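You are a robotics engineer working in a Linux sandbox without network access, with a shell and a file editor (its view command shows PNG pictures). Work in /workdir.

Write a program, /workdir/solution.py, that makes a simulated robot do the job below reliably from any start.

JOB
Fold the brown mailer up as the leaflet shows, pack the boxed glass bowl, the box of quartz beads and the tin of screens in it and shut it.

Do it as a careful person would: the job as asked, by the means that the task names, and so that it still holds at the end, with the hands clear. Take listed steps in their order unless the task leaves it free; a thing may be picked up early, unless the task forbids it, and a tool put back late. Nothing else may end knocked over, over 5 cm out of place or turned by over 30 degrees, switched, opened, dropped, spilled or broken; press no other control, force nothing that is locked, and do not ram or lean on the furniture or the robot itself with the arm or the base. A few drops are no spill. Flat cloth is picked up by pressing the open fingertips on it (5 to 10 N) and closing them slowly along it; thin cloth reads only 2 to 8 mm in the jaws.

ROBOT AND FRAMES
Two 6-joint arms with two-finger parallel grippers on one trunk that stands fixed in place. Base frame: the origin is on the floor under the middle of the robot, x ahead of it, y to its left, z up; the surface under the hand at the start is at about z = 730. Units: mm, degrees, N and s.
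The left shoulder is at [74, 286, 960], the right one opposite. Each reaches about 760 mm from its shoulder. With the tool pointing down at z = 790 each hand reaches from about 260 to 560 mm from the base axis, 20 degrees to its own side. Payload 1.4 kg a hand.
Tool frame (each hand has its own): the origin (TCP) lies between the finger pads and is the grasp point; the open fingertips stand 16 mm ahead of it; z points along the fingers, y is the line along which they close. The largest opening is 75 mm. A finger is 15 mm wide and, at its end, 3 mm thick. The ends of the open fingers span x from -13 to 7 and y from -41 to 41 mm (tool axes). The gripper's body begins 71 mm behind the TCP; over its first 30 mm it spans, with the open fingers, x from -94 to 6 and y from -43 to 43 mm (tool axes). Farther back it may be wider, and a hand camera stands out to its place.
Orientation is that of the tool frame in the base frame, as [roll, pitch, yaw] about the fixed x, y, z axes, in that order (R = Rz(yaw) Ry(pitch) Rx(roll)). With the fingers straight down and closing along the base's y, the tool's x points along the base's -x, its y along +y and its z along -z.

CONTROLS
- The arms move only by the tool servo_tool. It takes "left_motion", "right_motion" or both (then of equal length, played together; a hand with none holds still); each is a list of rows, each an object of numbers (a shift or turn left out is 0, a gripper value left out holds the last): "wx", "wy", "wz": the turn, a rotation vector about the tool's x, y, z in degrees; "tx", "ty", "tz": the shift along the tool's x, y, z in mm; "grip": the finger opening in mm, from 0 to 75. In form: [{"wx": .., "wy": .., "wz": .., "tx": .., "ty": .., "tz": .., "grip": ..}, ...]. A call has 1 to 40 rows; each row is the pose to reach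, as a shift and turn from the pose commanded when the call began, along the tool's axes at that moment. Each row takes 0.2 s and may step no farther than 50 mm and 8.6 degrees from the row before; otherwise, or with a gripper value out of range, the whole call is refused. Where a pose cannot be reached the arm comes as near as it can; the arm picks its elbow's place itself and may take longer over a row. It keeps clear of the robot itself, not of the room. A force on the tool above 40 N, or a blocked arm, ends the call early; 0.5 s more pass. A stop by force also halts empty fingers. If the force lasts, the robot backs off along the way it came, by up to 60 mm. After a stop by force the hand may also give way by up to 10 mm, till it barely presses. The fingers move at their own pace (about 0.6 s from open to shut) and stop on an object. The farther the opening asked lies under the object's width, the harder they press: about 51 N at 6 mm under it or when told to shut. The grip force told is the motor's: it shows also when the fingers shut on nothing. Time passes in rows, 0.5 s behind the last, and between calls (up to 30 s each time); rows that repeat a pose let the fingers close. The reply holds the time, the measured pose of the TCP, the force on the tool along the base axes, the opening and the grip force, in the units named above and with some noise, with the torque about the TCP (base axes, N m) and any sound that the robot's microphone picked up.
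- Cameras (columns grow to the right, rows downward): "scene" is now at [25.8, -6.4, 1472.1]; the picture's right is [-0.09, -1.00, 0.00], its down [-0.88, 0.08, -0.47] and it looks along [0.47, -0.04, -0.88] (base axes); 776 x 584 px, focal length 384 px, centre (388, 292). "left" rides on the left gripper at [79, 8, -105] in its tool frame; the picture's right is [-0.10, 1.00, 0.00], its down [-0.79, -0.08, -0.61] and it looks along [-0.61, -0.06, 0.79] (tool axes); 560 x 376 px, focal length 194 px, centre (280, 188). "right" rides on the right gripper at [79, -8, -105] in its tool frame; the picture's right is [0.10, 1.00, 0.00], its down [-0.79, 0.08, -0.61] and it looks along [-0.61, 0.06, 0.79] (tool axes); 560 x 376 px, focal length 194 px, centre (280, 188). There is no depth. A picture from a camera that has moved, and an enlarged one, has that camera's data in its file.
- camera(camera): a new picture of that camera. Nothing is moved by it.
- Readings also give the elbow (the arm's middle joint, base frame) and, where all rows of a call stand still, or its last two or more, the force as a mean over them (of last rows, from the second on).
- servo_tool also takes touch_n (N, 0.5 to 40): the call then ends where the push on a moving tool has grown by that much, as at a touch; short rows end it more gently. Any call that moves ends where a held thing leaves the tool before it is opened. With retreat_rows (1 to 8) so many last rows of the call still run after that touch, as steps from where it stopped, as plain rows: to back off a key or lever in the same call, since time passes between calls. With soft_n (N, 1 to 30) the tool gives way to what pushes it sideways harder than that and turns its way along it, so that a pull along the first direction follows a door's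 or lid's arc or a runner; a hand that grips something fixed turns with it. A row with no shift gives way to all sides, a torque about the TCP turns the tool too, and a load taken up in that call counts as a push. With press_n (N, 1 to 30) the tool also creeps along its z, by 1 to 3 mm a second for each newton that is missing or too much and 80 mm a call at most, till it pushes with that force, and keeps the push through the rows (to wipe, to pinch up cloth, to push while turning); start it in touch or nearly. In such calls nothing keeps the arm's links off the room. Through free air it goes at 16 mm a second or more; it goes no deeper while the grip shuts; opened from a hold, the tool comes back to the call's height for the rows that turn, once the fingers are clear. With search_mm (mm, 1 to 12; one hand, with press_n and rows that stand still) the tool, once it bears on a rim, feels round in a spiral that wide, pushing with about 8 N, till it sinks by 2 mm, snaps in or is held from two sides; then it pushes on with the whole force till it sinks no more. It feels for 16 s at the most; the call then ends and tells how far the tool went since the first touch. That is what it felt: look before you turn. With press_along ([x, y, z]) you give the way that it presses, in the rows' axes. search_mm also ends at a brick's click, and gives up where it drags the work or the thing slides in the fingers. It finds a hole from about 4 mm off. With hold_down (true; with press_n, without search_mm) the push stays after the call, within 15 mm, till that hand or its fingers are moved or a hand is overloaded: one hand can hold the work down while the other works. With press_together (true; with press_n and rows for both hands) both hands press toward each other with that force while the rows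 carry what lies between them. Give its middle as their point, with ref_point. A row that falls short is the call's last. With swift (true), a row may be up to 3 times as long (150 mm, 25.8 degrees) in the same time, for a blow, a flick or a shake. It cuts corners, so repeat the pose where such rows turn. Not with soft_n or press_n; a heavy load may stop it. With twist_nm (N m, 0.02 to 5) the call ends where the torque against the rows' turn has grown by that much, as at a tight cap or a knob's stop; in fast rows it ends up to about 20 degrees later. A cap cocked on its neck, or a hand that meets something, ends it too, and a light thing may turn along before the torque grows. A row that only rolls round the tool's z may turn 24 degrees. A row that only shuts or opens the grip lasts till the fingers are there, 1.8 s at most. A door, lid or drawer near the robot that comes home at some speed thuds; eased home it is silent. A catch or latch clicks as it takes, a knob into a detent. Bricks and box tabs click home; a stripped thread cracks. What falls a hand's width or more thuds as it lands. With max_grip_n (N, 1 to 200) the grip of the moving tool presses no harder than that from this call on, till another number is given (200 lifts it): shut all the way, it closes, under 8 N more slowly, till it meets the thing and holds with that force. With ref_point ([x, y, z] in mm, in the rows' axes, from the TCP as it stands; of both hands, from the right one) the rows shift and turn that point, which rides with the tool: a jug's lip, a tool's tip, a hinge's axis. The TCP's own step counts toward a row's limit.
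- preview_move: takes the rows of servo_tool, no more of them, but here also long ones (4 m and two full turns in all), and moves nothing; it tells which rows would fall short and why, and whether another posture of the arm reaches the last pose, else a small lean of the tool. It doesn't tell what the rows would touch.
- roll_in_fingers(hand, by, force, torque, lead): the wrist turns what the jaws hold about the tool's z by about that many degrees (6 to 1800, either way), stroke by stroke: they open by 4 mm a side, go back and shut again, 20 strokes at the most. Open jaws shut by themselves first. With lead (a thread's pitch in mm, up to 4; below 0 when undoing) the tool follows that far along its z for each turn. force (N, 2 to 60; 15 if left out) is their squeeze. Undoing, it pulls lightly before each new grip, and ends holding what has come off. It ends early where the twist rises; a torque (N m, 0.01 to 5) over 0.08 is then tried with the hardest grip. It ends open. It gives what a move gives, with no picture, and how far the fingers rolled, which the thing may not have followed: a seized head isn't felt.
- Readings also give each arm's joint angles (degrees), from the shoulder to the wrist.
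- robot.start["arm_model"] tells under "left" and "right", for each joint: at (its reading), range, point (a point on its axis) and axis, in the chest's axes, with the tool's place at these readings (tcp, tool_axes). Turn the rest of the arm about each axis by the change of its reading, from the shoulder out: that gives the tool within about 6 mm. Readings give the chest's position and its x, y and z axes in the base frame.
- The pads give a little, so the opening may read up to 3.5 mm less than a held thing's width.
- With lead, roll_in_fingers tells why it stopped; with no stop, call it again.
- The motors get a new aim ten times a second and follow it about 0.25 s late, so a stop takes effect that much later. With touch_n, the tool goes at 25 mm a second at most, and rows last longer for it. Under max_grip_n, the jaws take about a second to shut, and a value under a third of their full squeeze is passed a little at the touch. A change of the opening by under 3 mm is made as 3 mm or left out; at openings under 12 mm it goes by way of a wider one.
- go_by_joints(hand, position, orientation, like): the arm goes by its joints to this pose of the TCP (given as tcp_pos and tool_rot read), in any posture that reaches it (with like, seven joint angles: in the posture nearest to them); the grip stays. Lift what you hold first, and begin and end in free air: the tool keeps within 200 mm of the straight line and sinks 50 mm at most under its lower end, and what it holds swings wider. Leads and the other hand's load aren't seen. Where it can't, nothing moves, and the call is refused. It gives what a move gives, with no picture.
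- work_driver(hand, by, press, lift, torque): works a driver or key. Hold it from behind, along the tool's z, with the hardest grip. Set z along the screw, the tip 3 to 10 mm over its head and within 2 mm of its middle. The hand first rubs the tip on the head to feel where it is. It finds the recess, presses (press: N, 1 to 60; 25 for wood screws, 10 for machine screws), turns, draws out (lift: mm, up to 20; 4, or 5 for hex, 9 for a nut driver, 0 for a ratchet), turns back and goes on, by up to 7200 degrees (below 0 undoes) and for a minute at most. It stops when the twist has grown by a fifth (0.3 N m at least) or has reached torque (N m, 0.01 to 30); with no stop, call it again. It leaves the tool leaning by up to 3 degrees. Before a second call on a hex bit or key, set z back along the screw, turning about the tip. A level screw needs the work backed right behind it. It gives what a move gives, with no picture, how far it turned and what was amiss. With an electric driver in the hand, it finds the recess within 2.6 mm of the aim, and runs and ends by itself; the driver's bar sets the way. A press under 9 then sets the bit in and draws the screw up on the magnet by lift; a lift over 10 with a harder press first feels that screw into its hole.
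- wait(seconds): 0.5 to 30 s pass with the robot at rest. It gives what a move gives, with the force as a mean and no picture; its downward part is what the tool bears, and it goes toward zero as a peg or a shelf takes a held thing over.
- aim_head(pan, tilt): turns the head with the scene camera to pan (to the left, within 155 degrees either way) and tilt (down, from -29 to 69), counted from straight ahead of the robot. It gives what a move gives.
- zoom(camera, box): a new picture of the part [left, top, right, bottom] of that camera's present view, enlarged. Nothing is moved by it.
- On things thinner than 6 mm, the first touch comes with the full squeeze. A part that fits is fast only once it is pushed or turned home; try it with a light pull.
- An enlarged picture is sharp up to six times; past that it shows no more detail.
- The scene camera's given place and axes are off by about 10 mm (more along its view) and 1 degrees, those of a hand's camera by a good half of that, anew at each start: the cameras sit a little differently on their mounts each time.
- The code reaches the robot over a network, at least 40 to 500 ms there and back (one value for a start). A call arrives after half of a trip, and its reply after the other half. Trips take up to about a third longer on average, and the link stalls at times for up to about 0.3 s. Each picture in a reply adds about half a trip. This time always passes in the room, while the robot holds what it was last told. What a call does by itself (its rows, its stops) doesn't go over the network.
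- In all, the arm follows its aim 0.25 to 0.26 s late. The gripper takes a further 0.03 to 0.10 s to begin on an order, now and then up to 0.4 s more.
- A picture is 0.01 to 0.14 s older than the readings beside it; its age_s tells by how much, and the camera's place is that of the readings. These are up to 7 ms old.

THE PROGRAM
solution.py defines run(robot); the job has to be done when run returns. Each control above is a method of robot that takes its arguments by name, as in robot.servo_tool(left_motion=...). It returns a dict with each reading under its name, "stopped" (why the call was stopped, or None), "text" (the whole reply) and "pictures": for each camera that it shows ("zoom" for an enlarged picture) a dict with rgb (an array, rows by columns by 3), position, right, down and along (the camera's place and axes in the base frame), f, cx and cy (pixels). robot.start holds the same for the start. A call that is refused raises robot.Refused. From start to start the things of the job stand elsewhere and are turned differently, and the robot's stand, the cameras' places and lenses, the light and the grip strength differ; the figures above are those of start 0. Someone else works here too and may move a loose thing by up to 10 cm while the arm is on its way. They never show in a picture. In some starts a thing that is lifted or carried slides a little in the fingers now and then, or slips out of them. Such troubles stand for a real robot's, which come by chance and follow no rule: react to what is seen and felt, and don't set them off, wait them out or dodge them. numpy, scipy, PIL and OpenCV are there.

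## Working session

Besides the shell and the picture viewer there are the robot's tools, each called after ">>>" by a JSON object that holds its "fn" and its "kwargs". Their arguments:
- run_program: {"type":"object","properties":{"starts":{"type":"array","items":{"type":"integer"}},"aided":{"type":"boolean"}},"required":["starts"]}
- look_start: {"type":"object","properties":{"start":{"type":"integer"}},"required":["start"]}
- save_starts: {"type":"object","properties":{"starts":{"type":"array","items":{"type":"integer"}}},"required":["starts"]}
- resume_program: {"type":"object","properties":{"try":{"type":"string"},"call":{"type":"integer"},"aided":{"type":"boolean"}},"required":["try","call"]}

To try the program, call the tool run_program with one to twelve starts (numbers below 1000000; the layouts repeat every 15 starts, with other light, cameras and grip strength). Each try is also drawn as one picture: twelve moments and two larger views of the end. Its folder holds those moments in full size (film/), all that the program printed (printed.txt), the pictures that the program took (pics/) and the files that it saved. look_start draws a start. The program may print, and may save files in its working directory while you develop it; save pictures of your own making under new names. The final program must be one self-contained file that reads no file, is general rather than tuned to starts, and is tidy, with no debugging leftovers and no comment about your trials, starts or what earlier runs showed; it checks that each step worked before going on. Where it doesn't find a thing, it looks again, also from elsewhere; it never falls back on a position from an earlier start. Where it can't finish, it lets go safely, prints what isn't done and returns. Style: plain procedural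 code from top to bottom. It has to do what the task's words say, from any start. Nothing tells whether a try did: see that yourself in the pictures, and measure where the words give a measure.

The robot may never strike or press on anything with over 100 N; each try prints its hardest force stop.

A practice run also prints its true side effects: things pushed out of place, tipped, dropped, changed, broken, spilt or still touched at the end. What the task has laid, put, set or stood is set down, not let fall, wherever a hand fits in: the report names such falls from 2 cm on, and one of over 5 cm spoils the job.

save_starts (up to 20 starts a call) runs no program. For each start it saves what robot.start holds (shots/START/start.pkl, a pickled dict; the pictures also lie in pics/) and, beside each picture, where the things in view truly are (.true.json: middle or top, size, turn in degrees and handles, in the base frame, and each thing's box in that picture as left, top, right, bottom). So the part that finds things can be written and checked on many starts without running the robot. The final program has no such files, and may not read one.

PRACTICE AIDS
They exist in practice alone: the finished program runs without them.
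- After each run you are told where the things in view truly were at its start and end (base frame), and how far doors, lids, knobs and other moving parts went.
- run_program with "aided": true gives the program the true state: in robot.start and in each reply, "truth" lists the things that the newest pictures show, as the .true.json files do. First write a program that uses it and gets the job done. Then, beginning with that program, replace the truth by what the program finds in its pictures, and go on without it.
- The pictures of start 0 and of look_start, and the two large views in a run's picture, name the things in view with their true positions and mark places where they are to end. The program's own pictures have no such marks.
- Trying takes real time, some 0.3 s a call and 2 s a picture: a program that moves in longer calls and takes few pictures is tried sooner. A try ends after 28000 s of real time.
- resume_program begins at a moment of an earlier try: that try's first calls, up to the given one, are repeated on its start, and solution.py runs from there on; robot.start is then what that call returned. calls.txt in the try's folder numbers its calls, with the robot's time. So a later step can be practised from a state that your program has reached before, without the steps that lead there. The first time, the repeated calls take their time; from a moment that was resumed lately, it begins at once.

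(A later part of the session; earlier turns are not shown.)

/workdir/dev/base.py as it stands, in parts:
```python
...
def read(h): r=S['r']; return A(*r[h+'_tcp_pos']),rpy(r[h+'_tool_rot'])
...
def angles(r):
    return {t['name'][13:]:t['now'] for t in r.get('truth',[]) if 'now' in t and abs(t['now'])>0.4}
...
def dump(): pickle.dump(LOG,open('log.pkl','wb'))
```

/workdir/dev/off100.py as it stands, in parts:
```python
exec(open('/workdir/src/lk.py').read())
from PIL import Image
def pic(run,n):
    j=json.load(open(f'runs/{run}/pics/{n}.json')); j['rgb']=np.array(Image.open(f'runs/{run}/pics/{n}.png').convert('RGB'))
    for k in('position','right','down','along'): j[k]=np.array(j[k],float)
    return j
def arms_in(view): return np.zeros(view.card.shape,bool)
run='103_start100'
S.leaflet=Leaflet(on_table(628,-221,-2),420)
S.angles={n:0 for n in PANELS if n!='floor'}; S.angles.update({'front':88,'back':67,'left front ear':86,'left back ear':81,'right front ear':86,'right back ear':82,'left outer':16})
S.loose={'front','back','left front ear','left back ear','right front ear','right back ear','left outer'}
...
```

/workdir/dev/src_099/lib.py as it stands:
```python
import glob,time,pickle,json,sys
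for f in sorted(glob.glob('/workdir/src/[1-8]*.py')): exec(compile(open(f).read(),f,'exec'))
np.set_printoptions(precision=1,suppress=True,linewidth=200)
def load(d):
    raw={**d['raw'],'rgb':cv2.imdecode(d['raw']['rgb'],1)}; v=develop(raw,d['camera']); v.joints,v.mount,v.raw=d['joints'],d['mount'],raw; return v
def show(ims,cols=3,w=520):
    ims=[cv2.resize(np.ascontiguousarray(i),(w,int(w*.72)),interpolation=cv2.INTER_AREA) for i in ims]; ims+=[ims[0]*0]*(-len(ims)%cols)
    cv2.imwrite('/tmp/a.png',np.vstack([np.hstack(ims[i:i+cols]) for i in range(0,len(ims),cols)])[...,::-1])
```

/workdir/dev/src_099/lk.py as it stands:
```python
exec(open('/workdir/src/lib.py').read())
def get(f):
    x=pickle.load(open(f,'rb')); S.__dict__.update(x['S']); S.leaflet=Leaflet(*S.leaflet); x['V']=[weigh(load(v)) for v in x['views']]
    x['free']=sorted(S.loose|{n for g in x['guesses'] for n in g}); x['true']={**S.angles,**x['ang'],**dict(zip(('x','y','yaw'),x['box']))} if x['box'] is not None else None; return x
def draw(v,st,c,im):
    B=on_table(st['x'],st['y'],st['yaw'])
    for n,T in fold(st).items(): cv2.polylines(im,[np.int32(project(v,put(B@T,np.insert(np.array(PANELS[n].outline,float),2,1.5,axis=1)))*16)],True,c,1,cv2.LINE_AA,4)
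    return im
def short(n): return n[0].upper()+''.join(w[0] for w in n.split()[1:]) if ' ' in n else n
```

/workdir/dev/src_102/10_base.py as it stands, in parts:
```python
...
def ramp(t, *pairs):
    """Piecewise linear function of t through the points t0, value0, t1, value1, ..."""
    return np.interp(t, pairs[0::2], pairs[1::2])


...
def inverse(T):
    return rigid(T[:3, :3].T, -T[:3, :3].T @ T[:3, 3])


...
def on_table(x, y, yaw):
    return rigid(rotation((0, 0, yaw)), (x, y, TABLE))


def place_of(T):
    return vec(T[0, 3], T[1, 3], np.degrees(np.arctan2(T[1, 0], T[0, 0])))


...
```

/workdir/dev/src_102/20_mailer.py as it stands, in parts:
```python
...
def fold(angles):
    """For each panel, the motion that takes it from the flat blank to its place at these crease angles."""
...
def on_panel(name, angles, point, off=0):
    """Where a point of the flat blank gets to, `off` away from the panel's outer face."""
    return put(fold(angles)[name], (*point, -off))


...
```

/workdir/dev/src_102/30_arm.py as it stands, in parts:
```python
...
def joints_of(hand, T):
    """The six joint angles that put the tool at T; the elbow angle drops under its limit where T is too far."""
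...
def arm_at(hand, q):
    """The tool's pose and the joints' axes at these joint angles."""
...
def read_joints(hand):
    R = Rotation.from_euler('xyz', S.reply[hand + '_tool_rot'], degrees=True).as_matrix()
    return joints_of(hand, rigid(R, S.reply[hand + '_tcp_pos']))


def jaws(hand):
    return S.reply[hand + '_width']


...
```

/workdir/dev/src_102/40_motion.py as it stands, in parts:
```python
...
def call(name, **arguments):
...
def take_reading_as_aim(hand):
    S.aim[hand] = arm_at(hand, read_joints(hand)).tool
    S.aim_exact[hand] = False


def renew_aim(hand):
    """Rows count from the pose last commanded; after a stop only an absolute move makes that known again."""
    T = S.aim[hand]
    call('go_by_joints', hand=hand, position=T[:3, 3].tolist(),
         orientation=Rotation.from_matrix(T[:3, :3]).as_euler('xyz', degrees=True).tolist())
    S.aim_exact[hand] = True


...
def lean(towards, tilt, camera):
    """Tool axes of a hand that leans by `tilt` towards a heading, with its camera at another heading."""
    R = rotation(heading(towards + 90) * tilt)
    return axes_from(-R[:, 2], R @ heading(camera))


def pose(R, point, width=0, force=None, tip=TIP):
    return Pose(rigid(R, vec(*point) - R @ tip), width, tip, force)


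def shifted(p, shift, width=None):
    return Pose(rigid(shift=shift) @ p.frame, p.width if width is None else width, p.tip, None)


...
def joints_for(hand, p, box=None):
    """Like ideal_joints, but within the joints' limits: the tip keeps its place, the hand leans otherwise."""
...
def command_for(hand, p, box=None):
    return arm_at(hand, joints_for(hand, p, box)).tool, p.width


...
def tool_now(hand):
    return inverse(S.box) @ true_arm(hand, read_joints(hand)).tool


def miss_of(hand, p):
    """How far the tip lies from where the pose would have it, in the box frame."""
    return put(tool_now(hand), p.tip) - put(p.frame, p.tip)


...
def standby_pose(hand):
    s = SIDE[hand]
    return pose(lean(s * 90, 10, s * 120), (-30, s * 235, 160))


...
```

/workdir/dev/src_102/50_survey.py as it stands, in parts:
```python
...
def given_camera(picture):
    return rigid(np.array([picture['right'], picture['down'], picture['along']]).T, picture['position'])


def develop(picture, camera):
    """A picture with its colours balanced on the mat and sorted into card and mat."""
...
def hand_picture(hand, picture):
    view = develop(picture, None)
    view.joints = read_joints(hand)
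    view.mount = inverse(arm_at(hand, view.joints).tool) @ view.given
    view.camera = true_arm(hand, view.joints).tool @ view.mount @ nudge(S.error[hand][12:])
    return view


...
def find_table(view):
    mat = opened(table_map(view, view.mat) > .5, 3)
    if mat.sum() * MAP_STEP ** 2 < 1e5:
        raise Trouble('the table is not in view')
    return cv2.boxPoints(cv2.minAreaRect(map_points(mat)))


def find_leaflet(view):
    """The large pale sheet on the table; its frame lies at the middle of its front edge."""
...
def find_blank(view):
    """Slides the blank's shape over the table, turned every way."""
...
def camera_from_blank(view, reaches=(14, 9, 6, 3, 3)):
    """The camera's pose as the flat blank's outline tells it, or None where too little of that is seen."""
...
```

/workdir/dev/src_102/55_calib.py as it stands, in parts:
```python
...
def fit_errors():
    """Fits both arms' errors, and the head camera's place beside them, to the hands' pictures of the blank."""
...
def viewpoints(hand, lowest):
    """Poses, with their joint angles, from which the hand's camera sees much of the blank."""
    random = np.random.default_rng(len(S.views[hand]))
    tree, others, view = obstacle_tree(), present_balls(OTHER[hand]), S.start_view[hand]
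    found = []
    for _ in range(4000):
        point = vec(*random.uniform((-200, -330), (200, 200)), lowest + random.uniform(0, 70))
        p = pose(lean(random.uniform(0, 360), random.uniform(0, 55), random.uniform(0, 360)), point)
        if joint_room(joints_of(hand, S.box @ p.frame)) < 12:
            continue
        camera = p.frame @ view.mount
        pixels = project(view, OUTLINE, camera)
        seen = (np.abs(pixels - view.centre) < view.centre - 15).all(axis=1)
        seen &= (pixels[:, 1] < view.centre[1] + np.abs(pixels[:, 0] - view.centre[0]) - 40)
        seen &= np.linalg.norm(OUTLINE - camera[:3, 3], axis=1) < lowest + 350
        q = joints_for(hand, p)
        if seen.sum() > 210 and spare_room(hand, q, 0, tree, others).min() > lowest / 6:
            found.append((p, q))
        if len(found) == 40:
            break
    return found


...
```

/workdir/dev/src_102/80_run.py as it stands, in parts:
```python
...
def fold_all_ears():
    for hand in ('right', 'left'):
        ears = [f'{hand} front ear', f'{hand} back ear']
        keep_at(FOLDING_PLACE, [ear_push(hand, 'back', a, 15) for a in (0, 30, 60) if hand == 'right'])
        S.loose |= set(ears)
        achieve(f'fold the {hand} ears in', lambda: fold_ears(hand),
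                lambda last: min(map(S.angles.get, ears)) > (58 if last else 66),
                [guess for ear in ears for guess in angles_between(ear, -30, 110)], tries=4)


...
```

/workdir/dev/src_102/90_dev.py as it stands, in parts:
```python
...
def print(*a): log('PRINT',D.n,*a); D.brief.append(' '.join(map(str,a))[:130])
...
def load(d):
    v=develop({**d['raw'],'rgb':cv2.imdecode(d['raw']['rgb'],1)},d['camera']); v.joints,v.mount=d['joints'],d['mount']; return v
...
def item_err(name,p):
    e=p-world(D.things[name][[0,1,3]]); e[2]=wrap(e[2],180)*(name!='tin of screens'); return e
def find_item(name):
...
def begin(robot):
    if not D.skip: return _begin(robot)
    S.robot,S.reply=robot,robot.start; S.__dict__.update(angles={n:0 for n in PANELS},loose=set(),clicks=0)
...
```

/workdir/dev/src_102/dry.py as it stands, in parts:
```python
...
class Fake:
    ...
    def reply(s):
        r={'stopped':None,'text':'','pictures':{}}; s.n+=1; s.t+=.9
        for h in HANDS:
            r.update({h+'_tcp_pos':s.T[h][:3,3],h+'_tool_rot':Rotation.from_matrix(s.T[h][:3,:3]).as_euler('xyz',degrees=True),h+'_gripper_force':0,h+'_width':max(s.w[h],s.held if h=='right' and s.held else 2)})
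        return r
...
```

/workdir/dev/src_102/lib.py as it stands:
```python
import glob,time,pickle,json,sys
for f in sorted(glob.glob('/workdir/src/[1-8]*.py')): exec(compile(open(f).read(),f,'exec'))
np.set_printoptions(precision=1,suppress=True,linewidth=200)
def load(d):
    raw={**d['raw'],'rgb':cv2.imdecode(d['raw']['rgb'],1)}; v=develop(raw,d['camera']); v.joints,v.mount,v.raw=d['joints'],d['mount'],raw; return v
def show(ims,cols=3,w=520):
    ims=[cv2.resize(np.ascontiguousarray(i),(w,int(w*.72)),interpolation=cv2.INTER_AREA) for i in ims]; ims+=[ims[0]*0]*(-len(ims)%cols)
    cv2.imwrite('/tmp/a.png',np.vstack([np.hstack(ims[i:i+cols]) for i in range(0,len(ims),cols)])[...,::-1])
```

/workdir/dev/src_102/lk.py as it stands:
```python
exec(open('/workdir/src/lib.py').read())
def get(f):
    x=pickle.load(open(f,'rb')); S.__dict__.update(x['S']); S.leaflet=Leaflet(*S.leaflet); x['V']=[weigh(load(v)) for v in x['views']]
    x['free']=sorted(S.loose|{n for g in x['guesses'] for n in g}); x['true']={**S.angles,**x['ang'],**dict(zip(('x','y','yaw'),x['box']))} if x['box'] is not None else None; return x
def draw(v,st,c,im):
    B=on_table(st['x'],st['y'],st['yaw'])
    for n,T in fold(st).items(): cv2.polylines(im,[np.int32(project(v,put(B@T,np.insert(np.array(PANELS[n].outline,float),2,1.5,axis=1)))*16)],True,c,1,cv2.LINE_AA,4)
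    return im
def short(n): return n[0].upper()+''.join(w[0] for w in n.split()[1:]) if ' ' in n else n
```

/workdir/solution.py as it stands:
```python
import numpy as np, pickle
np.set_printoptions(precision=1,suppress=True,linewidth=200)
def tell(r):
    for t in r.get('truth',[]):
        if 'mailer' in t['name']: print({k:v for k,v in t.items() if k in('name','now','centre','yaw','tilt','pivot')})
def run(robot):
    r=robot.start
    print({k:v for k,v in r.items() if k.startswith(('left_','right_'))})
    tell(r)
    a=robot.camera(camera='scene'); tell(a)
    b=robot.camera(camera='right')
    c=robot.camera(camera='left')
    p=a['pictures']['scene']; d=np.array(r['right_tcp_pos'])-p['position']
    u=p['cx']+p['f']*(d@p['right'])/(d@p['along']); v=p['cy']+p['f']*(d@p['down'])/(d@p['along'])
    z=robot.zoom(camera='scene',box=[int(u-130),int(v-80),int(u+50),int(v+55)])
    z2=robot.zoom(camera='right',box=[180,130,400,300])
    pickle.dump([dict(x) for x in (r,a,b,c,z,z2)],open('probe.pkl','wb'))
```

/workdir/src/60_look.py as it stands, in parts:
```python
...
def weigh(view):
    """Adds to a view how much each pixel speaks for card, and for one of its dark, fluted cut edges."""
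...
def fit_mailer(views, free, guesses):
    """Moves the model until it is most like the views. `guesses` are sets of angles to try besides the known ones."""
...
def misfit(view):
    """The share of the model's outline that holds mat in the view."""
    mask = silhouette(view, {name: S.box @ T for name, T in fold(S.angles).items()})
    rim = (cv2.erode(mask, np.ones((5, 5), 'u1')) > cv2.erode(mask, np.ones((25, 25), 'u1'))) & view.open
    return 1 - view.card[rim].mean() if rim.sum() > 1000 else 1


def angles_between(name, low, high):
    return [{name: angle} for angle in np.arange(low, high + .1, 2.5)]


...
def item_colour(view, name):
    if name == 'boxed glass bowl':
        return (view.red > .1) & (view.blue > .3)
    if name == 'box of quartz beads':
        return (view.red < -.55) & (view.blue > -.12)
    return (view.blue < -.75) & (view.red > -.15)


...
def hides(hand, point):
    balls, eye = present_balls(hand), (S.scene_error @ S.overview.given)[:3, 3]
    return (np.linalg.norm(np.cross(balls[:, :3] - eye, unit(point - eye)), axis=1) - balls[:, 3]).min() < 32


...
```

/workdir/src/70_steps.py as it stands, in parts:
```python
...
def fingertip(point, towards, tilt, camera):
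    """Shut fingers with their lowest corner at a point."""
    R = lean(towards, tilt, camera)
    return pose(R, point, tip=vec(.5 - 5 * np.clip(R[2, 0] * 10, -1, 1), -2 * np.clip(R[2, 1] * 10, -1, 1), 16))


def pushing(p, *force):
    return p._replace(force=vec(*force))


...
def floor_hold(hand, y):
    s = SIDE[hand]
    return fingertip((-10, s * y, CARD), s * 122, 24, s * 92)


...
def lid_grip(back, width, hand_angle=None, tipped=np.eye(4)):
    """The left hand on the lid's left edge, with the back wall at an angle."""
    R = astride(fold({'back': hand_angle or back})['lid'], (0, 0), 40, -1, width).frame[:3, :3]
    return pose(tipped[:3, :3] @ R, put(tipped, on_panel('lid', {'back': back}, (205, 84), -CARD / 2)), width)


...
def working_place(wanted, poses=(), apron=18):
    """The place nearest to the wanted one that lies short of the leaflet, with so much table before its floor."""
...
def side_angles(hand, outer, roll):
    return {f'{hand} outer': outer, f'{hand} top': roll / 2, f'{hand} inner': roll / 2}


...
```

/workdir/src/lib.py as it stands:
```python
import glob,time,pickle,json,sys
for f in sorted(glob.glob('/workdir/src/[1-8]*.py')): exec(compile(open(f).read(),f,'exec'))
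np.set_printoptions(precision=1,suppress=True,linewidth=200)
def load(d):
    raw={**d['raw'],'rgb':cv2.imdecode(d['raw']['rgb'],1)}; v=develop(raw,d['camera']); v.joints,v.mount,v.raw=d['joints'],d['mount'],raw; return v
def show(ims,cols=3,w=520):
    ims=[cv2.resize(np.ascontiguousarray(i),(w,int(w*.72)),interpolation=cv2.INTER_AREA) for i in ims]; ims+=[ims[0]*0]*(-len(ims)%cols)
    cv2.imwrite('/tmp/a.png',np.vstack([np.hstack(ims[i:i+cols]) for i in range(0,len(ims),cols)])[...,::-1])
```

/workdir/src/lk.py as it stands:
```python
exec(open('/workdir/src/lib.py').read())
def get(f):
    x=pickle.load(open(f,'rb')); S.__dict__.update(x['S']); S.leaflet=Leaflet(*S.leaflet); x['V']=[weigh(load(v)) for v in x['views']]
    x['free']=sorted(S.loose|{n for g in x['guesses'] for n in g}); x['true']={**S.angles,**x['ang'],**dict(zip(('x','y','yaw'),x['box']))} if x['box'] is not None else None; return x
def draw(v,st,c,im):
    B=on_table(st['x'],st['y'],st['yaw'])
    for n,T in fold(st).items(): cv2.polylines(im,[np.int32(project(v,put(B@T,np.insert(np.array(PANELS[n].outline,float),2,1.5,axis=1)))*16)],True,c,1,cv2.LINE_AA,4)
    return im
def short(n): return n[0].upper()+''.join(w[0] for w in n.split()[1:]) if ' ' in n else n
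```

```bash
cd /workdir; cat > dev/rebuild100.py <<'EOF'
exec(open('/workdir/src/lk.py').read())
from PIL import Image
run='103_start100'
def pic(n):
    f=glob.glob(f'runs/{run}/pics/{n:03d}_*.json')[0]; j=json.load(open(f)); j['rgb']=np.array(Image.open(f[:-4]+'png').convert('RGB'))
    R=Rotation.from_matrix(np.array([j['right'],j['down'],j['along']]).T).as_matrix()
    j['right'],j['down'],j['along']=R.T; j['position']=np.array(j['position'],float)
    return j
st=pickle.load(open('shots/100/start.pkl','rb'))
begin(SimpleNamespace(start=st))
def set_tool(hand,T):
    S.reply={**S.reply,hand+'_tcp_pos':T[:3,3],hand+'_tool_rot':Rotation.from_matrix(T[:3,:3]).as_euler('xyz',degrees=True),hand+'_width':0}
def hv(hand,n):
    p=pic(n); set_tool(hand,given_camera(p)@inverse(S.start_view[hand].mount)); v=hand_picture(hand,p); v.camera=camera_from_blank(v)
    if v.camera is not None: S.views[hand].append(v)
    else: print('no fit',n)
def zoom(n):
    p=pic(n); return develop(p,S.scene_error@given_camera(p))
S.scene_error=np.eye(4); view=S.overview=zoom(8); S.box=find_blank(view); close=zoom(9)
camera=camera_from_blank(close,(20,12,6,4,4)); S.scene_error=camera@inverse(close.given); view.camera=S.scene_error@view.given
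S.table=find_table(view); S.leaflet=find_leaflet(view)
for hand,ns in (('left',[14]),('left',[18,22,26,30,34,38]),('right',[44]),('right',[48,52,56,59,64,68])):
    for n in ns: hv(hand,n)
    fit_errors()
def lk(n,guesses=(),tag=''):
    for h in HANDS: set_tool(h,arm_at(h,joints_for(h,standby_pose(h))).tool)
    free=sorted(S.loose|{k for x in guesses for k in x}); v=weigh(zoom(n)); s=fit_mailer([v],free,guesses)
    S.box=on_table(s['x'],s['y'],s['yaw']); S.angles.update({k:s[k] for k in free})
    print(n,tag,place_of(S.box),*[f'{short(k)}={s[k]:.0f}' for k in free],round(misfit(v),2)); return v,s
lk(118)
for hand,ns in (('left',[122,125,129,132,136]),('right',[141,144,148,151,155])):
    for n in ns: hv(hand,n)
    fit_errors()
print(place_of(S.box),S.error,[len(v) for v in S.views.values()])
S.loose.add('back'); S.angles['back']=80; lk(192,angles_between('back',0,90))
S.loose.add('front'); S.box=on_table(*working_place(FOLDING_PLACE,apron=50)); S.angles['back']=84; lk(198)
S.angles['front']=18; lk(215,angles_between('front',0,40))
S.loose|={'left front ear','right front ear'}; S.angles['front']=85; lk(232,angles_between('front',0,95))
for hand,n in (('right',254),('left',276)):
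    ears=[f'{hand} front ear',f'{hand} back ear']; S.loose|=set(ears); S.angles.update({e:80 for e in ears}); lk(n,[g for e in ears for g in angles_between(e,-30,110)])
ims=[]
for hand,n in (('left',294),('right',313),('right',332)):
    S.loose.add(hand+' outer'); S.angles[hand+' outer']=16; v,s=lk(n,angles_between(hand+' outer',0,30)); ims.append(draw(v,s,(255,0,0),pic(n)['rgb'].copy()))
before=copy_=dict(S.angles)
S.box=on_table(*working_place(FOLDING_PLACE)); v,s=lk(341); ims.append(draw(v,s,(255,0,0),pic(341)['rgb'].copy()))
S.items={'boxed glass bowl':vec(483,-265,2),'box of quartz beads':vec(394,-375,180),'tin of screens':vec(366,-266,0)}
keep={k:v for k,v in S.__dict__.items() if k not in('robot','reply','views','start_view','leaflet','overview')}; keep['leaflet']=tuple(S.leaflet); keep['overview']=dict(S.overview.__dict__)
pickle.dump(keep,open('dev/S100.pkl','wb'))
S.reply=pickle.load(open('runs/105_start100/probe.pkl','rb'))[0]
print('tip now',put(tool_now('right'),TIP),'world',put(S.box@tool_now('right'),TIP))
show(ims,2,776)
EOF
time python3 dev/rebuild100.py
```

```text
118  [412.  147.9  16.3] 0.01
[412.8 147.6  16.3] {'left': array([-0.3, -0.4,  1. ,  0.7,  2.7,  0.3,  2.8, -1.8, -2.1, -0. , -0.9, -0.1,  1.5, -4.7,  0.1, -0.5, -0.1, -0.3]), 'right': array([ 0.4,  0.3,  0.2, -1.2, -0.3,  2.2, -2.8,  1.8, -1.8,  0.2, -1.1,  0.1, -6.8, -2.6, -9.9, -0.2, -0.5, -0. ])} [12, 12]
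192  [410.8 149.1  17.8] back=76 0.01
198  [401.  117.    0.9] back=83 front=-1 0.04
215  [402.  120.    1.9] back=75 front=25 0.01
232  [404.5 119.5   2.8] back=74 front=86 Lfe=-13 Rfe=-12 0.0
254  [406.5 120.5   4.2] back=69 front=82 Lfe=-13 Rbe=81 Rfe=91 0.0
276  [409.  118.    4.5] back=69 front=78 Lbe=81 Lfe=88 Rbe=80 Rfe=91 0.0
294  [405.5 122.    4.7] back=68 front=88 Lbe=81 Lfe=88 Lo=15 Rbe=80 Rfe=90 0.0
313  [396.  122.    6.5] back=66 front=70 Lbe=80 Lfe=88 Lo=13 Rbe=80 Rfe=90 Ro=2 0.0
332  [392.  119.    6.3] back=67 front=66 Lbe=80 Lfe=89 Lo=13 Rbe=81 Rfe=91 Ro=15 0.01
341  [404.  116.5   0.2] back=76 front=66 Lbe=80 Lfe=91 Lo=13 Rbe=80 Rfe=90 Ro=15 0.0
tip now [ -12.7 -214.8   31. ] world [391.9 -98.4 761. ]
real	0m22.313s
user	0m21.646s
sys	0m0.468s
```

```bash
cd /workdir; cat src/lkall.py; grep -h "seat_side_wall" runs/099_start*/log.txt runs/090_start*/log.txt | grep -o "seat_side_wall:[0-9]* [lr] .*w[0-9.]*/" | sed -E 's/seat_side_wall:([0-9]+) .* w([0-9.]+)\//\1 \2/' | sort -k1,1n -k2,2n | awk '{a[$1]=a[$1]" "$2} END{for(k in a) print k":"a[k]}' | cut -c1-330; echo; grep -h "^LOOK" runs/099_start*/log.txt runs/090_start*/log.txt | grep -oE "[LR]o=1[0-9][+-][0-9]+" | sort | uniq -c | sort -k2 | awk '{printf "%s×%s ",$2,$1}'
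```

```text
exec(open('/workdir/src/lk.py').read())
cv2.setNumThreads(1)
pat=sys.argv[1]; part=int(sys.argv[2]); n=bad=0; t0=time.time()
for f in sorted(glob.glob(f'/workdir/runs/{pat}/look*.pkl'))[part::2]:
    x=get(f)
    if x['true'] is None or not (x['free'] or x['guesses']): continue
    st=fit_mailer(x['V'],x['free'],x['guesses']); T=x['true']; n+=1
    e={k:st[k]-T[k] for k in ['x','y','yaw']+x['free']}
    w={k:v for k,v in e.items() if abs(v)>(3.5 if k in 'xy' else 1.7 if k=='yaw' else 4 if k in('front','back') else 10 if k[-3:] in('top','ner','uck') else 7.5)}
    if w: bad+=1; print(f[14:-4].replace('start',''),(x['what'] or '')[:24],*[f'{short(k)}={T[k]:.0f}{v:+.0f}(k{S.angles.get(k,0):.0f})' for k,v in w.items()],flush=True)
print(n,bad,round((time.time()-t0)/n,1))
1566: 8.4 8.4 8.4 8.4 8.4 8.4 8.4 8.4 8.4 8.5 8.5 8.5 8.5 8.5 8.6 8.6 8.6 8.6 8.6 8.6 8.6 8.6 8.6 8.7 15.5 16.9 18.5
1568: 9.0 9.0 9.0 9.0 9.1 9.2 9.2 9.2 9.2 9.2 9.2 9.2 9.2 9.2 9.2 9.2 9.2 9.2 9.2 9.3 9.3 9.4 9.4 9.4
1570: 9.2 9.2 9.3 9.3 9.3 9.4 9.4 9.4 9.4 9.4 9.4 9.4 9.4 9.4 9.5 9.5 9.5 9.5 9.5 9.5 9.5 9.5 9.5 9.6
1571: 26.2 26.3 26.3 26.3 26.3 26.3 26.3 26.3 26.3 26.3 26.3 26.4 26.4 26.4 26.4 26.4 26.4 26.4 26.4 26.4 26.4 26.5 26.5 26.5
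1574: 30.2 30.2 30.2 30.2 30.2 30.3 30.3 30.4 30.4 30.4 30.4 30.4 30.4 30.4 30.4 30.4 30.4 30.5 30.5 30.5 30.5 30.5 30.5 30.6
1575: 30.2 30.2 30.2 30.2 30.2 30.3 30.3 30.4 30.4 30.4 30.4 30.4 30.4 30.4 30.4 30.4 30.4 30.5 30.5 30.5 30.5 30.5 30.5 30.6

Lo=13+1×1 Lo=13+3×1 Lo=13-0×1 Lo=14+0×6 Lo=14+1×6 Lo=14+2×2 Lo=14-0×2 Lo=14-1×2 Lo=15+0×8 Lo=15+1×4 Lo=15+2×1 Lo=15+3×1 Lo=15-0×3 Lo=15-1×8 Lo=15-2×4 Lo=16+0×7 Lo=16+1×2 Lo=16+2×2 Lo=16-0×7 Lo=16-1×12 Lo=16-2×5 Lo=17-1×1 Ro=16+0×2 Ro=16+1×2 Ro=16-0×6 Ro=16-1×9 Ro=16-2×3 Ro=17-1×2 Ro=17-2×1 
```

View /tmp/a.png

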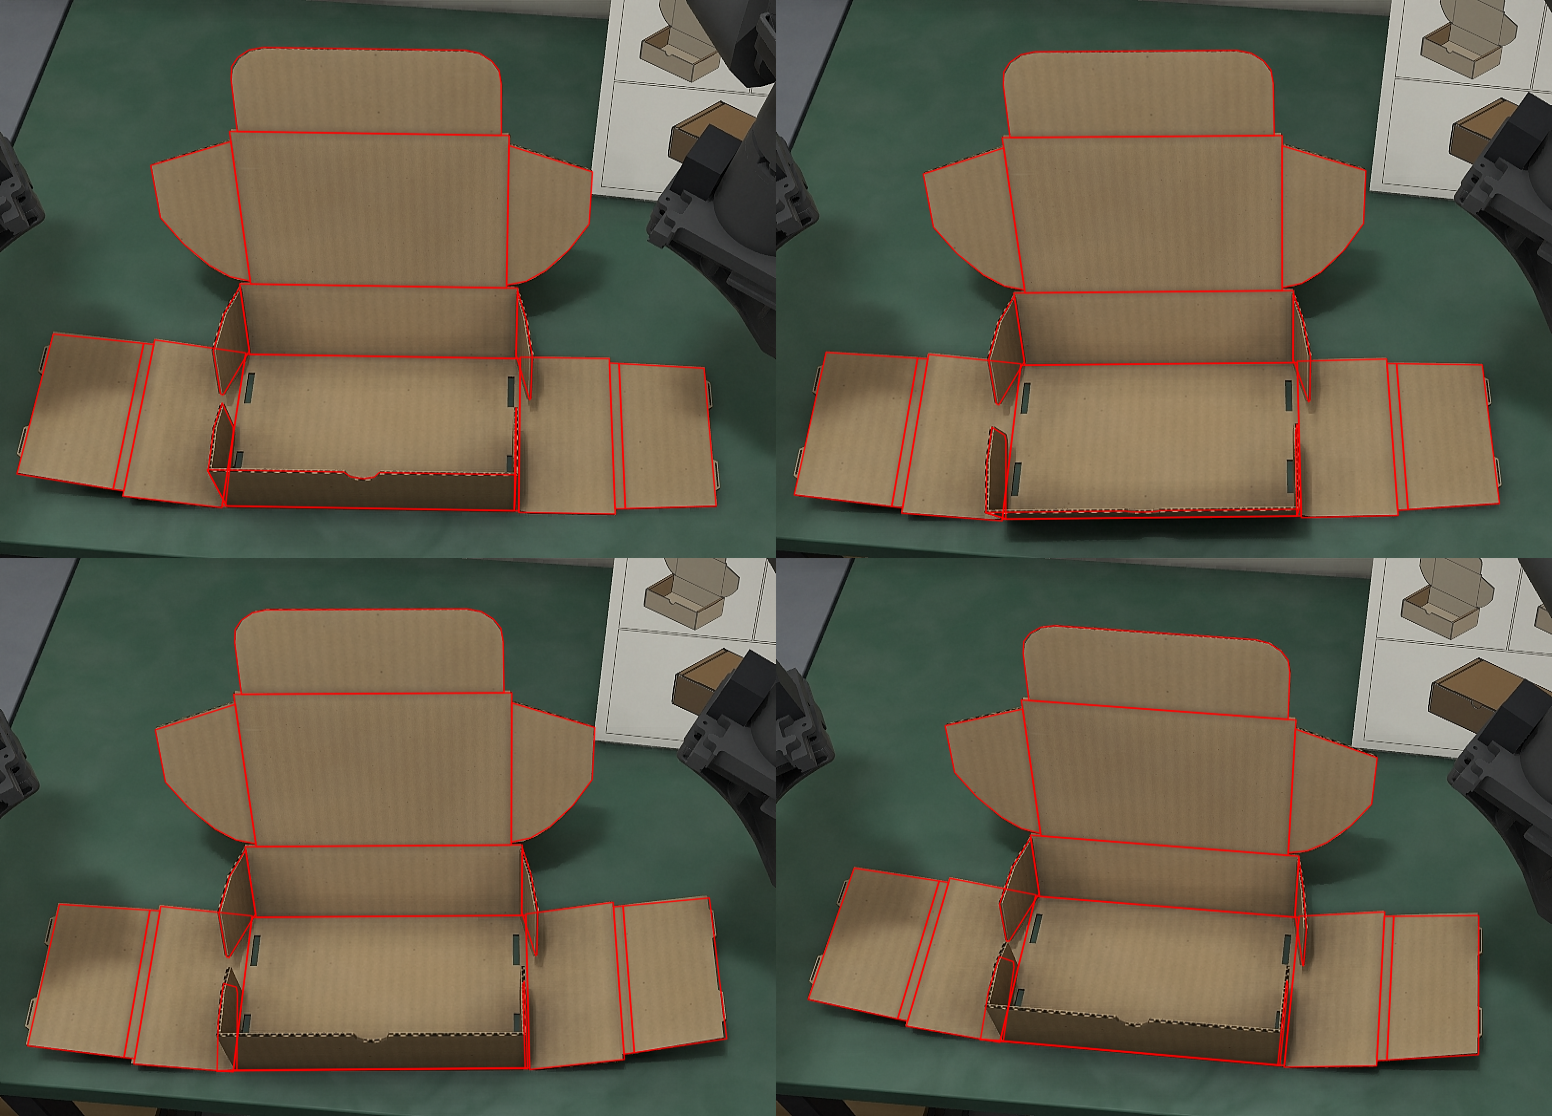

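```bash
cd /workdir; sed -n 205,254p src/40_motion.py; cat > dev/chk100.py <<'EOF'
exec(open('/workdir/src/lk.py').read())
S.__dict__.update(pickle.load(open('dev/S100.pkl','rb'))); S.leaflet=Leaflet(*S.leaflet)
S.reply=pickle.load(open('runs/105_start100/probe.pkl','rb'))[0]
hand='right'; s=-1
def push(outer, roll, along, width=0, off=3, force=0, R=None):
    angles, total = side_angles(hand, outer, roll), outer + roll
    R = lean(s * ramp(total, 20, 90, 90, 125, 150, 155, 200, 180), ramp(total, 15, 45, 90, 27, 150, 19, 200, 16), s * ramp(total, 0, 150, 90, 180))
    point = on_panel(f'{hand} inner', angles, (ramp(total, 30, -10, 80, -28), s * (168.3 + along)), off)
    return pose(R, point, width, fold(angles)[f'{hand} inner'][:3, 2] * force, vec(0, np.sign(-s * R[1, 1]) * width / 2, 16))
q=read_joints(hand); print('read',q)
for a in (15,21):
    c=joints_for(hand,push(a,0,50,0,12)); print(a,'cmd-read',c-q, put(arm_at(hand,c).tool,TIP)-put(arm_at(hand,q).tool,TIP))
hold=fingertip((-10, s * 128, CARD), s * 92, 52, s * 160); B=on_table(405.5,122,4.7)
A=command_for(hand,pushing(hold,0,0,-11),B)[0]; M=command_for(hand,hold,B)[0]
Dm=M@inverse(A); T=Dm@command_for(hand,push(15,0,50,0,12))[0]
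print('with reset',joints_of(hand,T)-q, put(T,TIP)-put(arm_at(hand,q).tool,TIP))
ql=read_joints('left'); print('left',joints_for('left',pushing(lid_grip(93, 0), 0, 0, -6))-ql)
EOF
python3 dev/chk100.py; grep -h -A6 "held thing" runs/09*_start*/log.txt runs/08*_start*/log.txt | cut -c1-170 | head -60
```

```text
            if bad is None:
                return [nodes[i] for i in way]
            blocked.add(bad)
    raise Trouble(f'no clear way for the {hand} hand')


def swing(hand, way, width):
    """Along a way of joint angles, slowing down at each corner."""
    targets = []
    for a, b in zip(way, way[1:]):
        count = int(max(np.linalg.norm((b - a) * LEVERS) / 48, np.abs(b - a).max() / 7)) + 1
        shares = np.r_[np.arange(.5, count), count - .15, count] / count
        targets += [(arm_at(hand, a + (b - a) * share).tool, width) for share in shares]
    play({hand: targets}, 48)


def check_empty(hand):
    if jaws(hand) > 1.2 and squeeze(hand) > 20 and not (S.carried and hand == 'right'):
        raise Trouble(f'the {hand} hand has caught hold of something')


def travel(hand, p):
    """To a pose by a way that keeps clear of everything known."""
    check_empty(hand)
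    start = np.clip(joints_of(hand, S.aim[hand]), JOINT_LOW + 1.5, JOINT_HIGH - 1.5)
    swing(hand, find_way(hand, start, joints_for(hand, p), max(p.width, jaws(hand) * bool(S.carried))), p.width)


def standby_pose(hand):
    s = SIDE[hand]
    return pose(lean(s * 90, 10, s * 120), (-30, s * 235, 160))


def stand_by(*hands):
    """Beside the mailer, where the hands hide nothing of it and their cameras see it from both sides."""
    for hand in hands or HANDS:
        travel(hand, standby_pose(hand))
        if not S.aim_exact[hand]:
            renew_aim(hand)


def parked(hand):
    """Far to the side and high up, out of the head camera's view."""
    return rigid(lean(0, 0, SIDE[hand] * 130), (250, SIDE[hand] * 520, 1000))


def park(hand):
    travel(hand, Pose(inverse(S.box) @ parked(hand), 0, TIP, None))


read [ 10.6  44.2 106.5  20.6  49.2 -11.4]
15 cmd-read [ 1.1 -0.3  1.1 -2.6 -4.7  1. ] [  2.5  -2.9 -11.6]
21 cmd-read [ 1.8 -2.6  1.  -0.7 -6.3  3.7] [ 2.6 -0.4  0.9]
with reset [ 0.5  1.  -1.4 -0.5  2.9  0.2] [ 3.9 10.1  4.9]
left [-0.3  0.1  0.6 -0.9  4.1 -0.8]
```

```bash
cd /workdir
cat src/[1-8]*.py > solution.py; cat >> solution.py <<'EOF'
import pickle
np.set_printoptions(precision=1,suppress=True,linewidth=200)
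def run(robot):
    S.__dict__.update(pickle.load(open('/workdir/dev/S100.pkl','rb'))); S.leaflet=Leaflet(*S.leaflet); S.robot,S.reply=robot,robot.start
    for h in HANDS: take_reading_as_aim(h)
    p=Pose(tool_now('right'),0,TIP,None); go('right',shifted(p,(0,-50,40))); renew_aim('right')
    hold=fingertip((-10,-290,0),-92,52,-160); up=shifted(hold,(0,0,50))
    def tell(t,p): print(t,'miss',miss_of('right',p),'F',S.reply['right_ft_force'],S.reply['stopped'])
    go('right',up); go('right',hold); go('right',up); tell('up before',up)
    go('right',hold); go('right',pushing(hold,0,0,-11),step=5); tell('pressing',hold)
    call('servo_tool',left_motion=[dict(grip=0)]*5,max_grip_n=3)
    call('servo_tool',left_motion=[dict(tz=-4.*i,grip=0) for i in range(1,30)]); print(jaws('left')); tell('after pull',hold)
    go('right',up); tell('up after',up)
    renew_aim('right'); go('right',hold); go('right',up); tell('up renewed',up)
EOF
```

```text
(no output)
```

>>> {"fn": "resume_program", "kwargs": {"try": "103_start100", "call": 303}}

```text
start 100: the program ran to its end; ended at 800 s after 13 calls; force stops 0; side effects: spares mailer lid is still touched; spares mailer left dust is still touched; picture: runs/106_start100/film.png
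truly, at the start (base frame, mm): brown mailer middle [417.0, 142.0, 731.0], turned -74.0 degrees; boxed glass bowl middle [483.0, -265.0, 742.0], turned 2.0 degrees; brown mailer inside top [421.0, 143.0, 733.0], turned -74.0 degrees; box of quartz beads middle [467.0, -162.0, 739.0], turned -78.0 degrees; tin of screens middle [392.0, -131.0, 739.0], turned 7.0 degrees; brown mailer front wall middle [328.0, 117.0, 731.0], turned to 0.0 degrees (shut 90.0, open 0.0); brown mailer left front ear middle [296.0, 235.0, 731.0], turned to -0.0 degrees (shut 90.0, open 0.0); brown mailer right front ear middle [362.0, 0.0, 731.0], turned to -0.0 degrees (shut 90.0, open 0.0); brown mailer left outer wall middle [382.0, 267.0, 731.0], turned to 0.0 degrees (shut 90.0, open 0.0); brown mailer right outer wall middle [452.0, 17.0, 731.0], turned to 0.0 degrees (shut 90.0, open 0.0); brown mailer left wall top middle [372.0, 301.0, 731.0], turned to 0.0 degrees (shut 90.0, open 0.0); brown mailer back wall middle [507.0, 168.0, 731.0], turned to -0.0 degrees (shut 90.0, open 0.0); brown mailer right wall top middle [462.0, -16.0, 731.0], turned to 0.0 degrees (shut 90.0, open 0.0); brown mailer left inner wall middle [363.0, 334.0, 731.0], turned to 0.0 degrees (shut 90.0, open 0.0); brown mailer left back ear middle [472.0, 285.0, 731.0], turned to 0.0 degrees (shut 90.0, open 0.0); brown mailer right inner wall middle [471.0, -49.0, 731.0], turned to 0.0 degrees (shut 90.0, open 0.0)
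truly, at the end (base frame, mm): brown mailer middle [403.0, 199.0, 779.0], turned -91.0 degrees; boxed glass bowl middle [483.0, -265.0, 742.0], turned 2.0 degrees; brown mailer inside top [406.0, 199.0, 782.0], turned -91.0 degrees; box of quartz beads middle [394.0, -375.0, 739.0], turned 180.0 degrees; tin of screens middle [366.0, -266.0, 739.0], turned 81.0 degrees; brown mailer left lid wing middle [455.0, 305.0, 933.0], turned to -0.3 degrees (shut 90.0, open 0.0); brown mailer lid middle [453.0, 195.0, 930.0], turned to -0.2 degrees (shut 90.0, open 0.0); brown mailer tuck flap middle [450.0, 193.0, 1017.0], turned to -0.3 degrees (shut 90.0, open 0.0); brown mailer left back ear middle [432.0, 297.0, 838.0], turned to 80.3 degrees (shut 90.0, open 0.0); brown mailer back wall middle [457.0, 197.0, 839.0], turned to 65.7 degrees (shut 90.0, open 0.0); brown mailer left outer wall middle [403.0, 328.0, 788.0], turned to 13.5 degrees (shut 90.0, open 0.0); brown mailer left wall top middle [400.0, 362.0, 796.0], turned to -0.2 degrees (shut 90.0, open 0.0); brown mailer right inner wall middle [389.0, 2.0, 797.0], turned to 0.2 degrees (shut 90.0, open 0.0); brown mailer left front ear middle [359.0, 296.0, 793.0], turned to 87.4 degrees (shut 90.0, open 0.0); brown mailer left inner wall middle [397.0, 395.0, 804.0], turned to -0.2 degrees (shut 90.0, open 0.0); brown mailer right lid wing middle [451.0, 85.0, 929.0], turned to -0.1 degrees (shut 90.0, open 0.0)
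truly, parts that move: brown mailer front wall turns from 90 (shut) to 0 (open) degrees: 0 at the start, 0 to 0 on the way, 0 at the end; brown mailer left front ear turns from 90 (shut) to 0 (open) degrees: -0 at the start, -0 to 87.4 on the way, 87.4 at the end; brown mailer right front ear turns from 90 (shut) to 0 (open) degrees: -0 at the start, -0 to 89.9 on the way, 89.9 at the end; brown mailer left outer wall turns from 90 (shut) to 0 (open) degrees: 0 at the start, 0 to 13.5 on the way, 13.5 at the end; brown mailer right outer wall turns from 90 (shut) to 0 (open) degrees: 0 at the start, 0 to 13.4 on the way, 13.4 at the end; brown mailer left wall top turns from 90 (shut) to 0 (open) degrees: 0 at the start, -0.2 to 0 on the way, -0.2 at the end; brown mailer back wall turns from 90 (shut) to 0 (open) degrees: -0 at the start, -0 to 90.1 on the way, 65.7 at the end; brown mailer right wall top turns from 90 (shut) to 0 (open) degrees: 0 at the start, 0 to 1.1 on the way, 1.1 at the end
up before miss [-1.4 -0.  -1.5] F [0.0, 0.7, -3.1] None
pressing miss [-1.4 -1.8 -2.9] F [1.4, -2.4, 11.4] None
2.9
after pull miss [-1.4 -1.7 -2.8] F [1.4, -1.1, 12.0] None
up after miss [ 2.2 -1.2 -2.8] F [4.3, -1.3, -1.9] None
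up renewed miss [-0.4 -0.2 -1.8] F [2.6, -0.6, -3.1] None
```

```bash
cd /workdir; cat src/[1-8]*.py > solution.py; cat >> solution.py <<'EOF'
import pickle
np.set_printoptions(precision=1,suppress=True,linewidth=200)
def run(robot):
    S.__dict__.update(pickle.load(open('/workdir/dev/S100.pkl','rb'))); S.leaflet=Leaflet(*S.leaflet); S.robot,S.reply=robot,robot.start
    S.box=on_table(395,126.5,-3); S.angles.update(front=88,back=90)
    for h in HANDS: take_reading_as_aim(h)
    p=Pose(tool_now('right'),0,TIP,None); go('right',shifted(p,(0,-50,40)),shifted(p,(0,-50,100))); renew_aim('right')
    hold=floor_hold('right',10); up=shifted(hold,(0,0,30))
    def tell(t,p): print(t,'miss',miss_of('right',p),'F',S.reply['right_ft_force'],S.reply['stopped'])
    go('right',shifted(hold,(-25,-60,127)),shifted(hold,(0,0,17))); go('right',hold); go('right',up); tell('up before',up)
    go('right',hold); go('right',pushing(hold,0,0,-13),step=5); tell('pressing',hold)
    call('servo_tool',left_motion=[dict(grip=0)]*5,max_grip_n=2)
    call('servo_tool',left_motion=[dict(tz=-3.*i,grip=0) for i in range(1,25)]); print(jaws('left')); tell('after pull',hold)
    go('right',up); tell('up after',up)
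    go('right',shifted(hold,(-25,-60,127))); renew_aim('right'); go('right',shifted(hold,(0,0,17))); go('right',hold); go('right',up); tell('up renewed',up)
EOF
```

```text
(no output)
```

>>> {"fn": "resume_program", "kwargs": {"try": "103_start100", "call": 303}}

```text
start 100: the program ran to its end; ended at 805 s after 15 calls; force stops 0; side effects: none; picture: runs/107_start100/film.png
truly, at the start (base frame, mm): brown mailer middle [417.0, 142.0, 731.0], turned -74.0 degrees; boxed glass bowl middle [483.0, -265.0, 742.0], turned 2.0 degrees; brown mailer inside top [421.0, 143.0, 733.0], turned -74.0 degrees; box of quartz beads middle [467.0, -162.0, 739.0], turned -78.0 degrees; tin of screens middle [392.0, -131.0, 739.0], turned 7.0 degrees; brown mailer front wall middle [328.0, 117.0, 731.0], turned to 0.0 degrees (shut 90.0, open 0.0); brown mailer left front ear middle [296.0, 235.0, 731.0], turned to -0.0 degrees (shut 90.0, open 0.0); brown mailer right front ear middle [362.0, 0.0, 731.0], turned to -0.0 degrees (shut 90.0, open 0.0); brown mailer left outer wall middle [382.0, 267.0, 731.0], turned to 0.0 degrees (shut 90.0, open 0.0); brown mailer right outer wall middle [452.0, 17.0, 731.0], turned to 0.0 degrees (shut 90.0, open 0.0); brown mailer left wall top middle [372.0, 301.0, 731.0], turned to 0.0 degrees (shut 90.0, open 0.0); brown mailer back wall middle [507.0, 168.0, 731.0], turned to -0.0 degrees (shut 90.0, open 0.0); brown mailer right wall top middle [462.0, -16.0, 731.0], turned to 0.0 degrees (shut 90.0, open 0.0); brown mailer left inner wall middle [363.0, 334.0, 731.0], turned to 0.0 degrees (shut 90.0, open 0.0); brown mailer left back ear middle [472.0, 285.0, 731.0], turned to 0.0 degrees (shut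 90.0, open 0.0); brown mailer right inner wall middle [471.0, -49.0, 731.0], turned to 0.0 degrees (shut 90.0, open 0.0)
truly, at the end (base frame, mm): brown mailer middle [401.0, 136.0, 731.0], turned -85.0 degrees; brown mailer inside top [405.0, 136.0, 733.0], turned -85.0 degrees; box of quartz beads middle [394.0, -375.0, 739.0], turned 180.0 degrees; brown mailer front wall middle [339.0, 130.0, 763.0], turned to 87.4 degrees (shut 90.0, open 0.0); brown mailer right front ear middle [375.0, 38.0, 763.0], turned to 89.9 degrees (shut 90.0, open 0.0); brown mailer left lid wing middle [485.0, 254.0, 851.0], turned to -1.2 degrees (shut 90.0, open 0.0); brown mailer back wall middle [471.0, 142.0, 762.0], turned to 74.5 degrees (shut 90.0, open 0.0); brown mailer right back ear middle [454.0, 41.0, 768.0], turned to 80.1 degrees (shut 90.0, open 0.0); brown mailer right outer wall middle [413.0, 7.0, 739.0], turned to 13.4 degrees (shut 90.0, open 0.0); brown mailer left front ear middle [357.0, 228.0, 763.0], turned to 87.4 degrees (shut 90.0, open 0.0); brown mailer tuck flap middle [516.0, 146.0, 935.0], turned to -0.3 degrees (shut 90.0, open 0.0); brown mailer lid middle [494.0, 144.0, 850.0], turned to 1.1 degrees (shut 90.0, open 0.0); brown mailer left back ear middle [436.0, 239.0, 768.0], turned to 80.3 degrees (shut 90.0, open 0.0); brown mailer right wall top middle [416.0, -27.0, 747.0], turned to 1.0 degrees (shut 90.0, open 0.0); brown mailer left outer wall middle [390.0, 264.0, 739.0], turned to 13.9 degrees (shut 90.0, open 0.0); brown mailer right lid wing middle [504.0, 34.0, 851.0], turned to -0.1 degrees (shut 90.0, open 0.0)
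truly, parts that move: brown mailer front wall turns from 90 (shut) to 0 (open) degrees: 0 at the start, 0 to 87.5 on the way, 87.4 at the end; brown mailer left front ear turns from 90 (shut) to 0 (open) degrees: -0 at the start, -0 to 87.4 on the way, 87.4 at the end; brown mailer right front ear turns from 90 (shut) to 0 (open) degrees: -0 at the start, -0 to 89.9 on the way, 89.9 at the end; brown mailer left outer wall turns from 90 (shut) to 0 (open) degrees: 0 at the start, 0 to 13.9 on the way, 13.9 at the end; brown mailer right outer wall turns from 90 (shut) to 0 (open) degrees: 0 at the start, 0 to 13.4 on the way, 13.4 at the end; brown mailer left wall top turns from 90 (shut) to 0 (open) degrees: 0 at the start, -0.2 to 0 on the way, -0.2 at the end; brown mailer back wall turns from 90 (shut) to 0 (open) degrees: -0 at the start, -0 to 90.2 on the way, 74.5 at the end; brown mailer right wall top turns from 90 (shut) to 0 (open) degrees: 0 at the start, 0 to 1.1 on the way, 1 at the end
up before miss [-1.2  0.3 -2.1] F [2.3, 4.1, -2.2] None
pressing miss [-3.9 -2.1 -3.7] F [0.9, 0.2, 16.4] None
0.0
after pull miss [ 2.  11.  -0.4] F [-0.9, -0.7, 2.7] stopped in row 24 (left hand): the held thing left the tool; the commanded pose is now the measured one
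up after miss [12.2 20.5 14.7] F [-1.4, -2.4, -1.6] None
up renewed miss [-1.7 -0.4 -2.5] F [1.4, 2.0, -3.1] None
```

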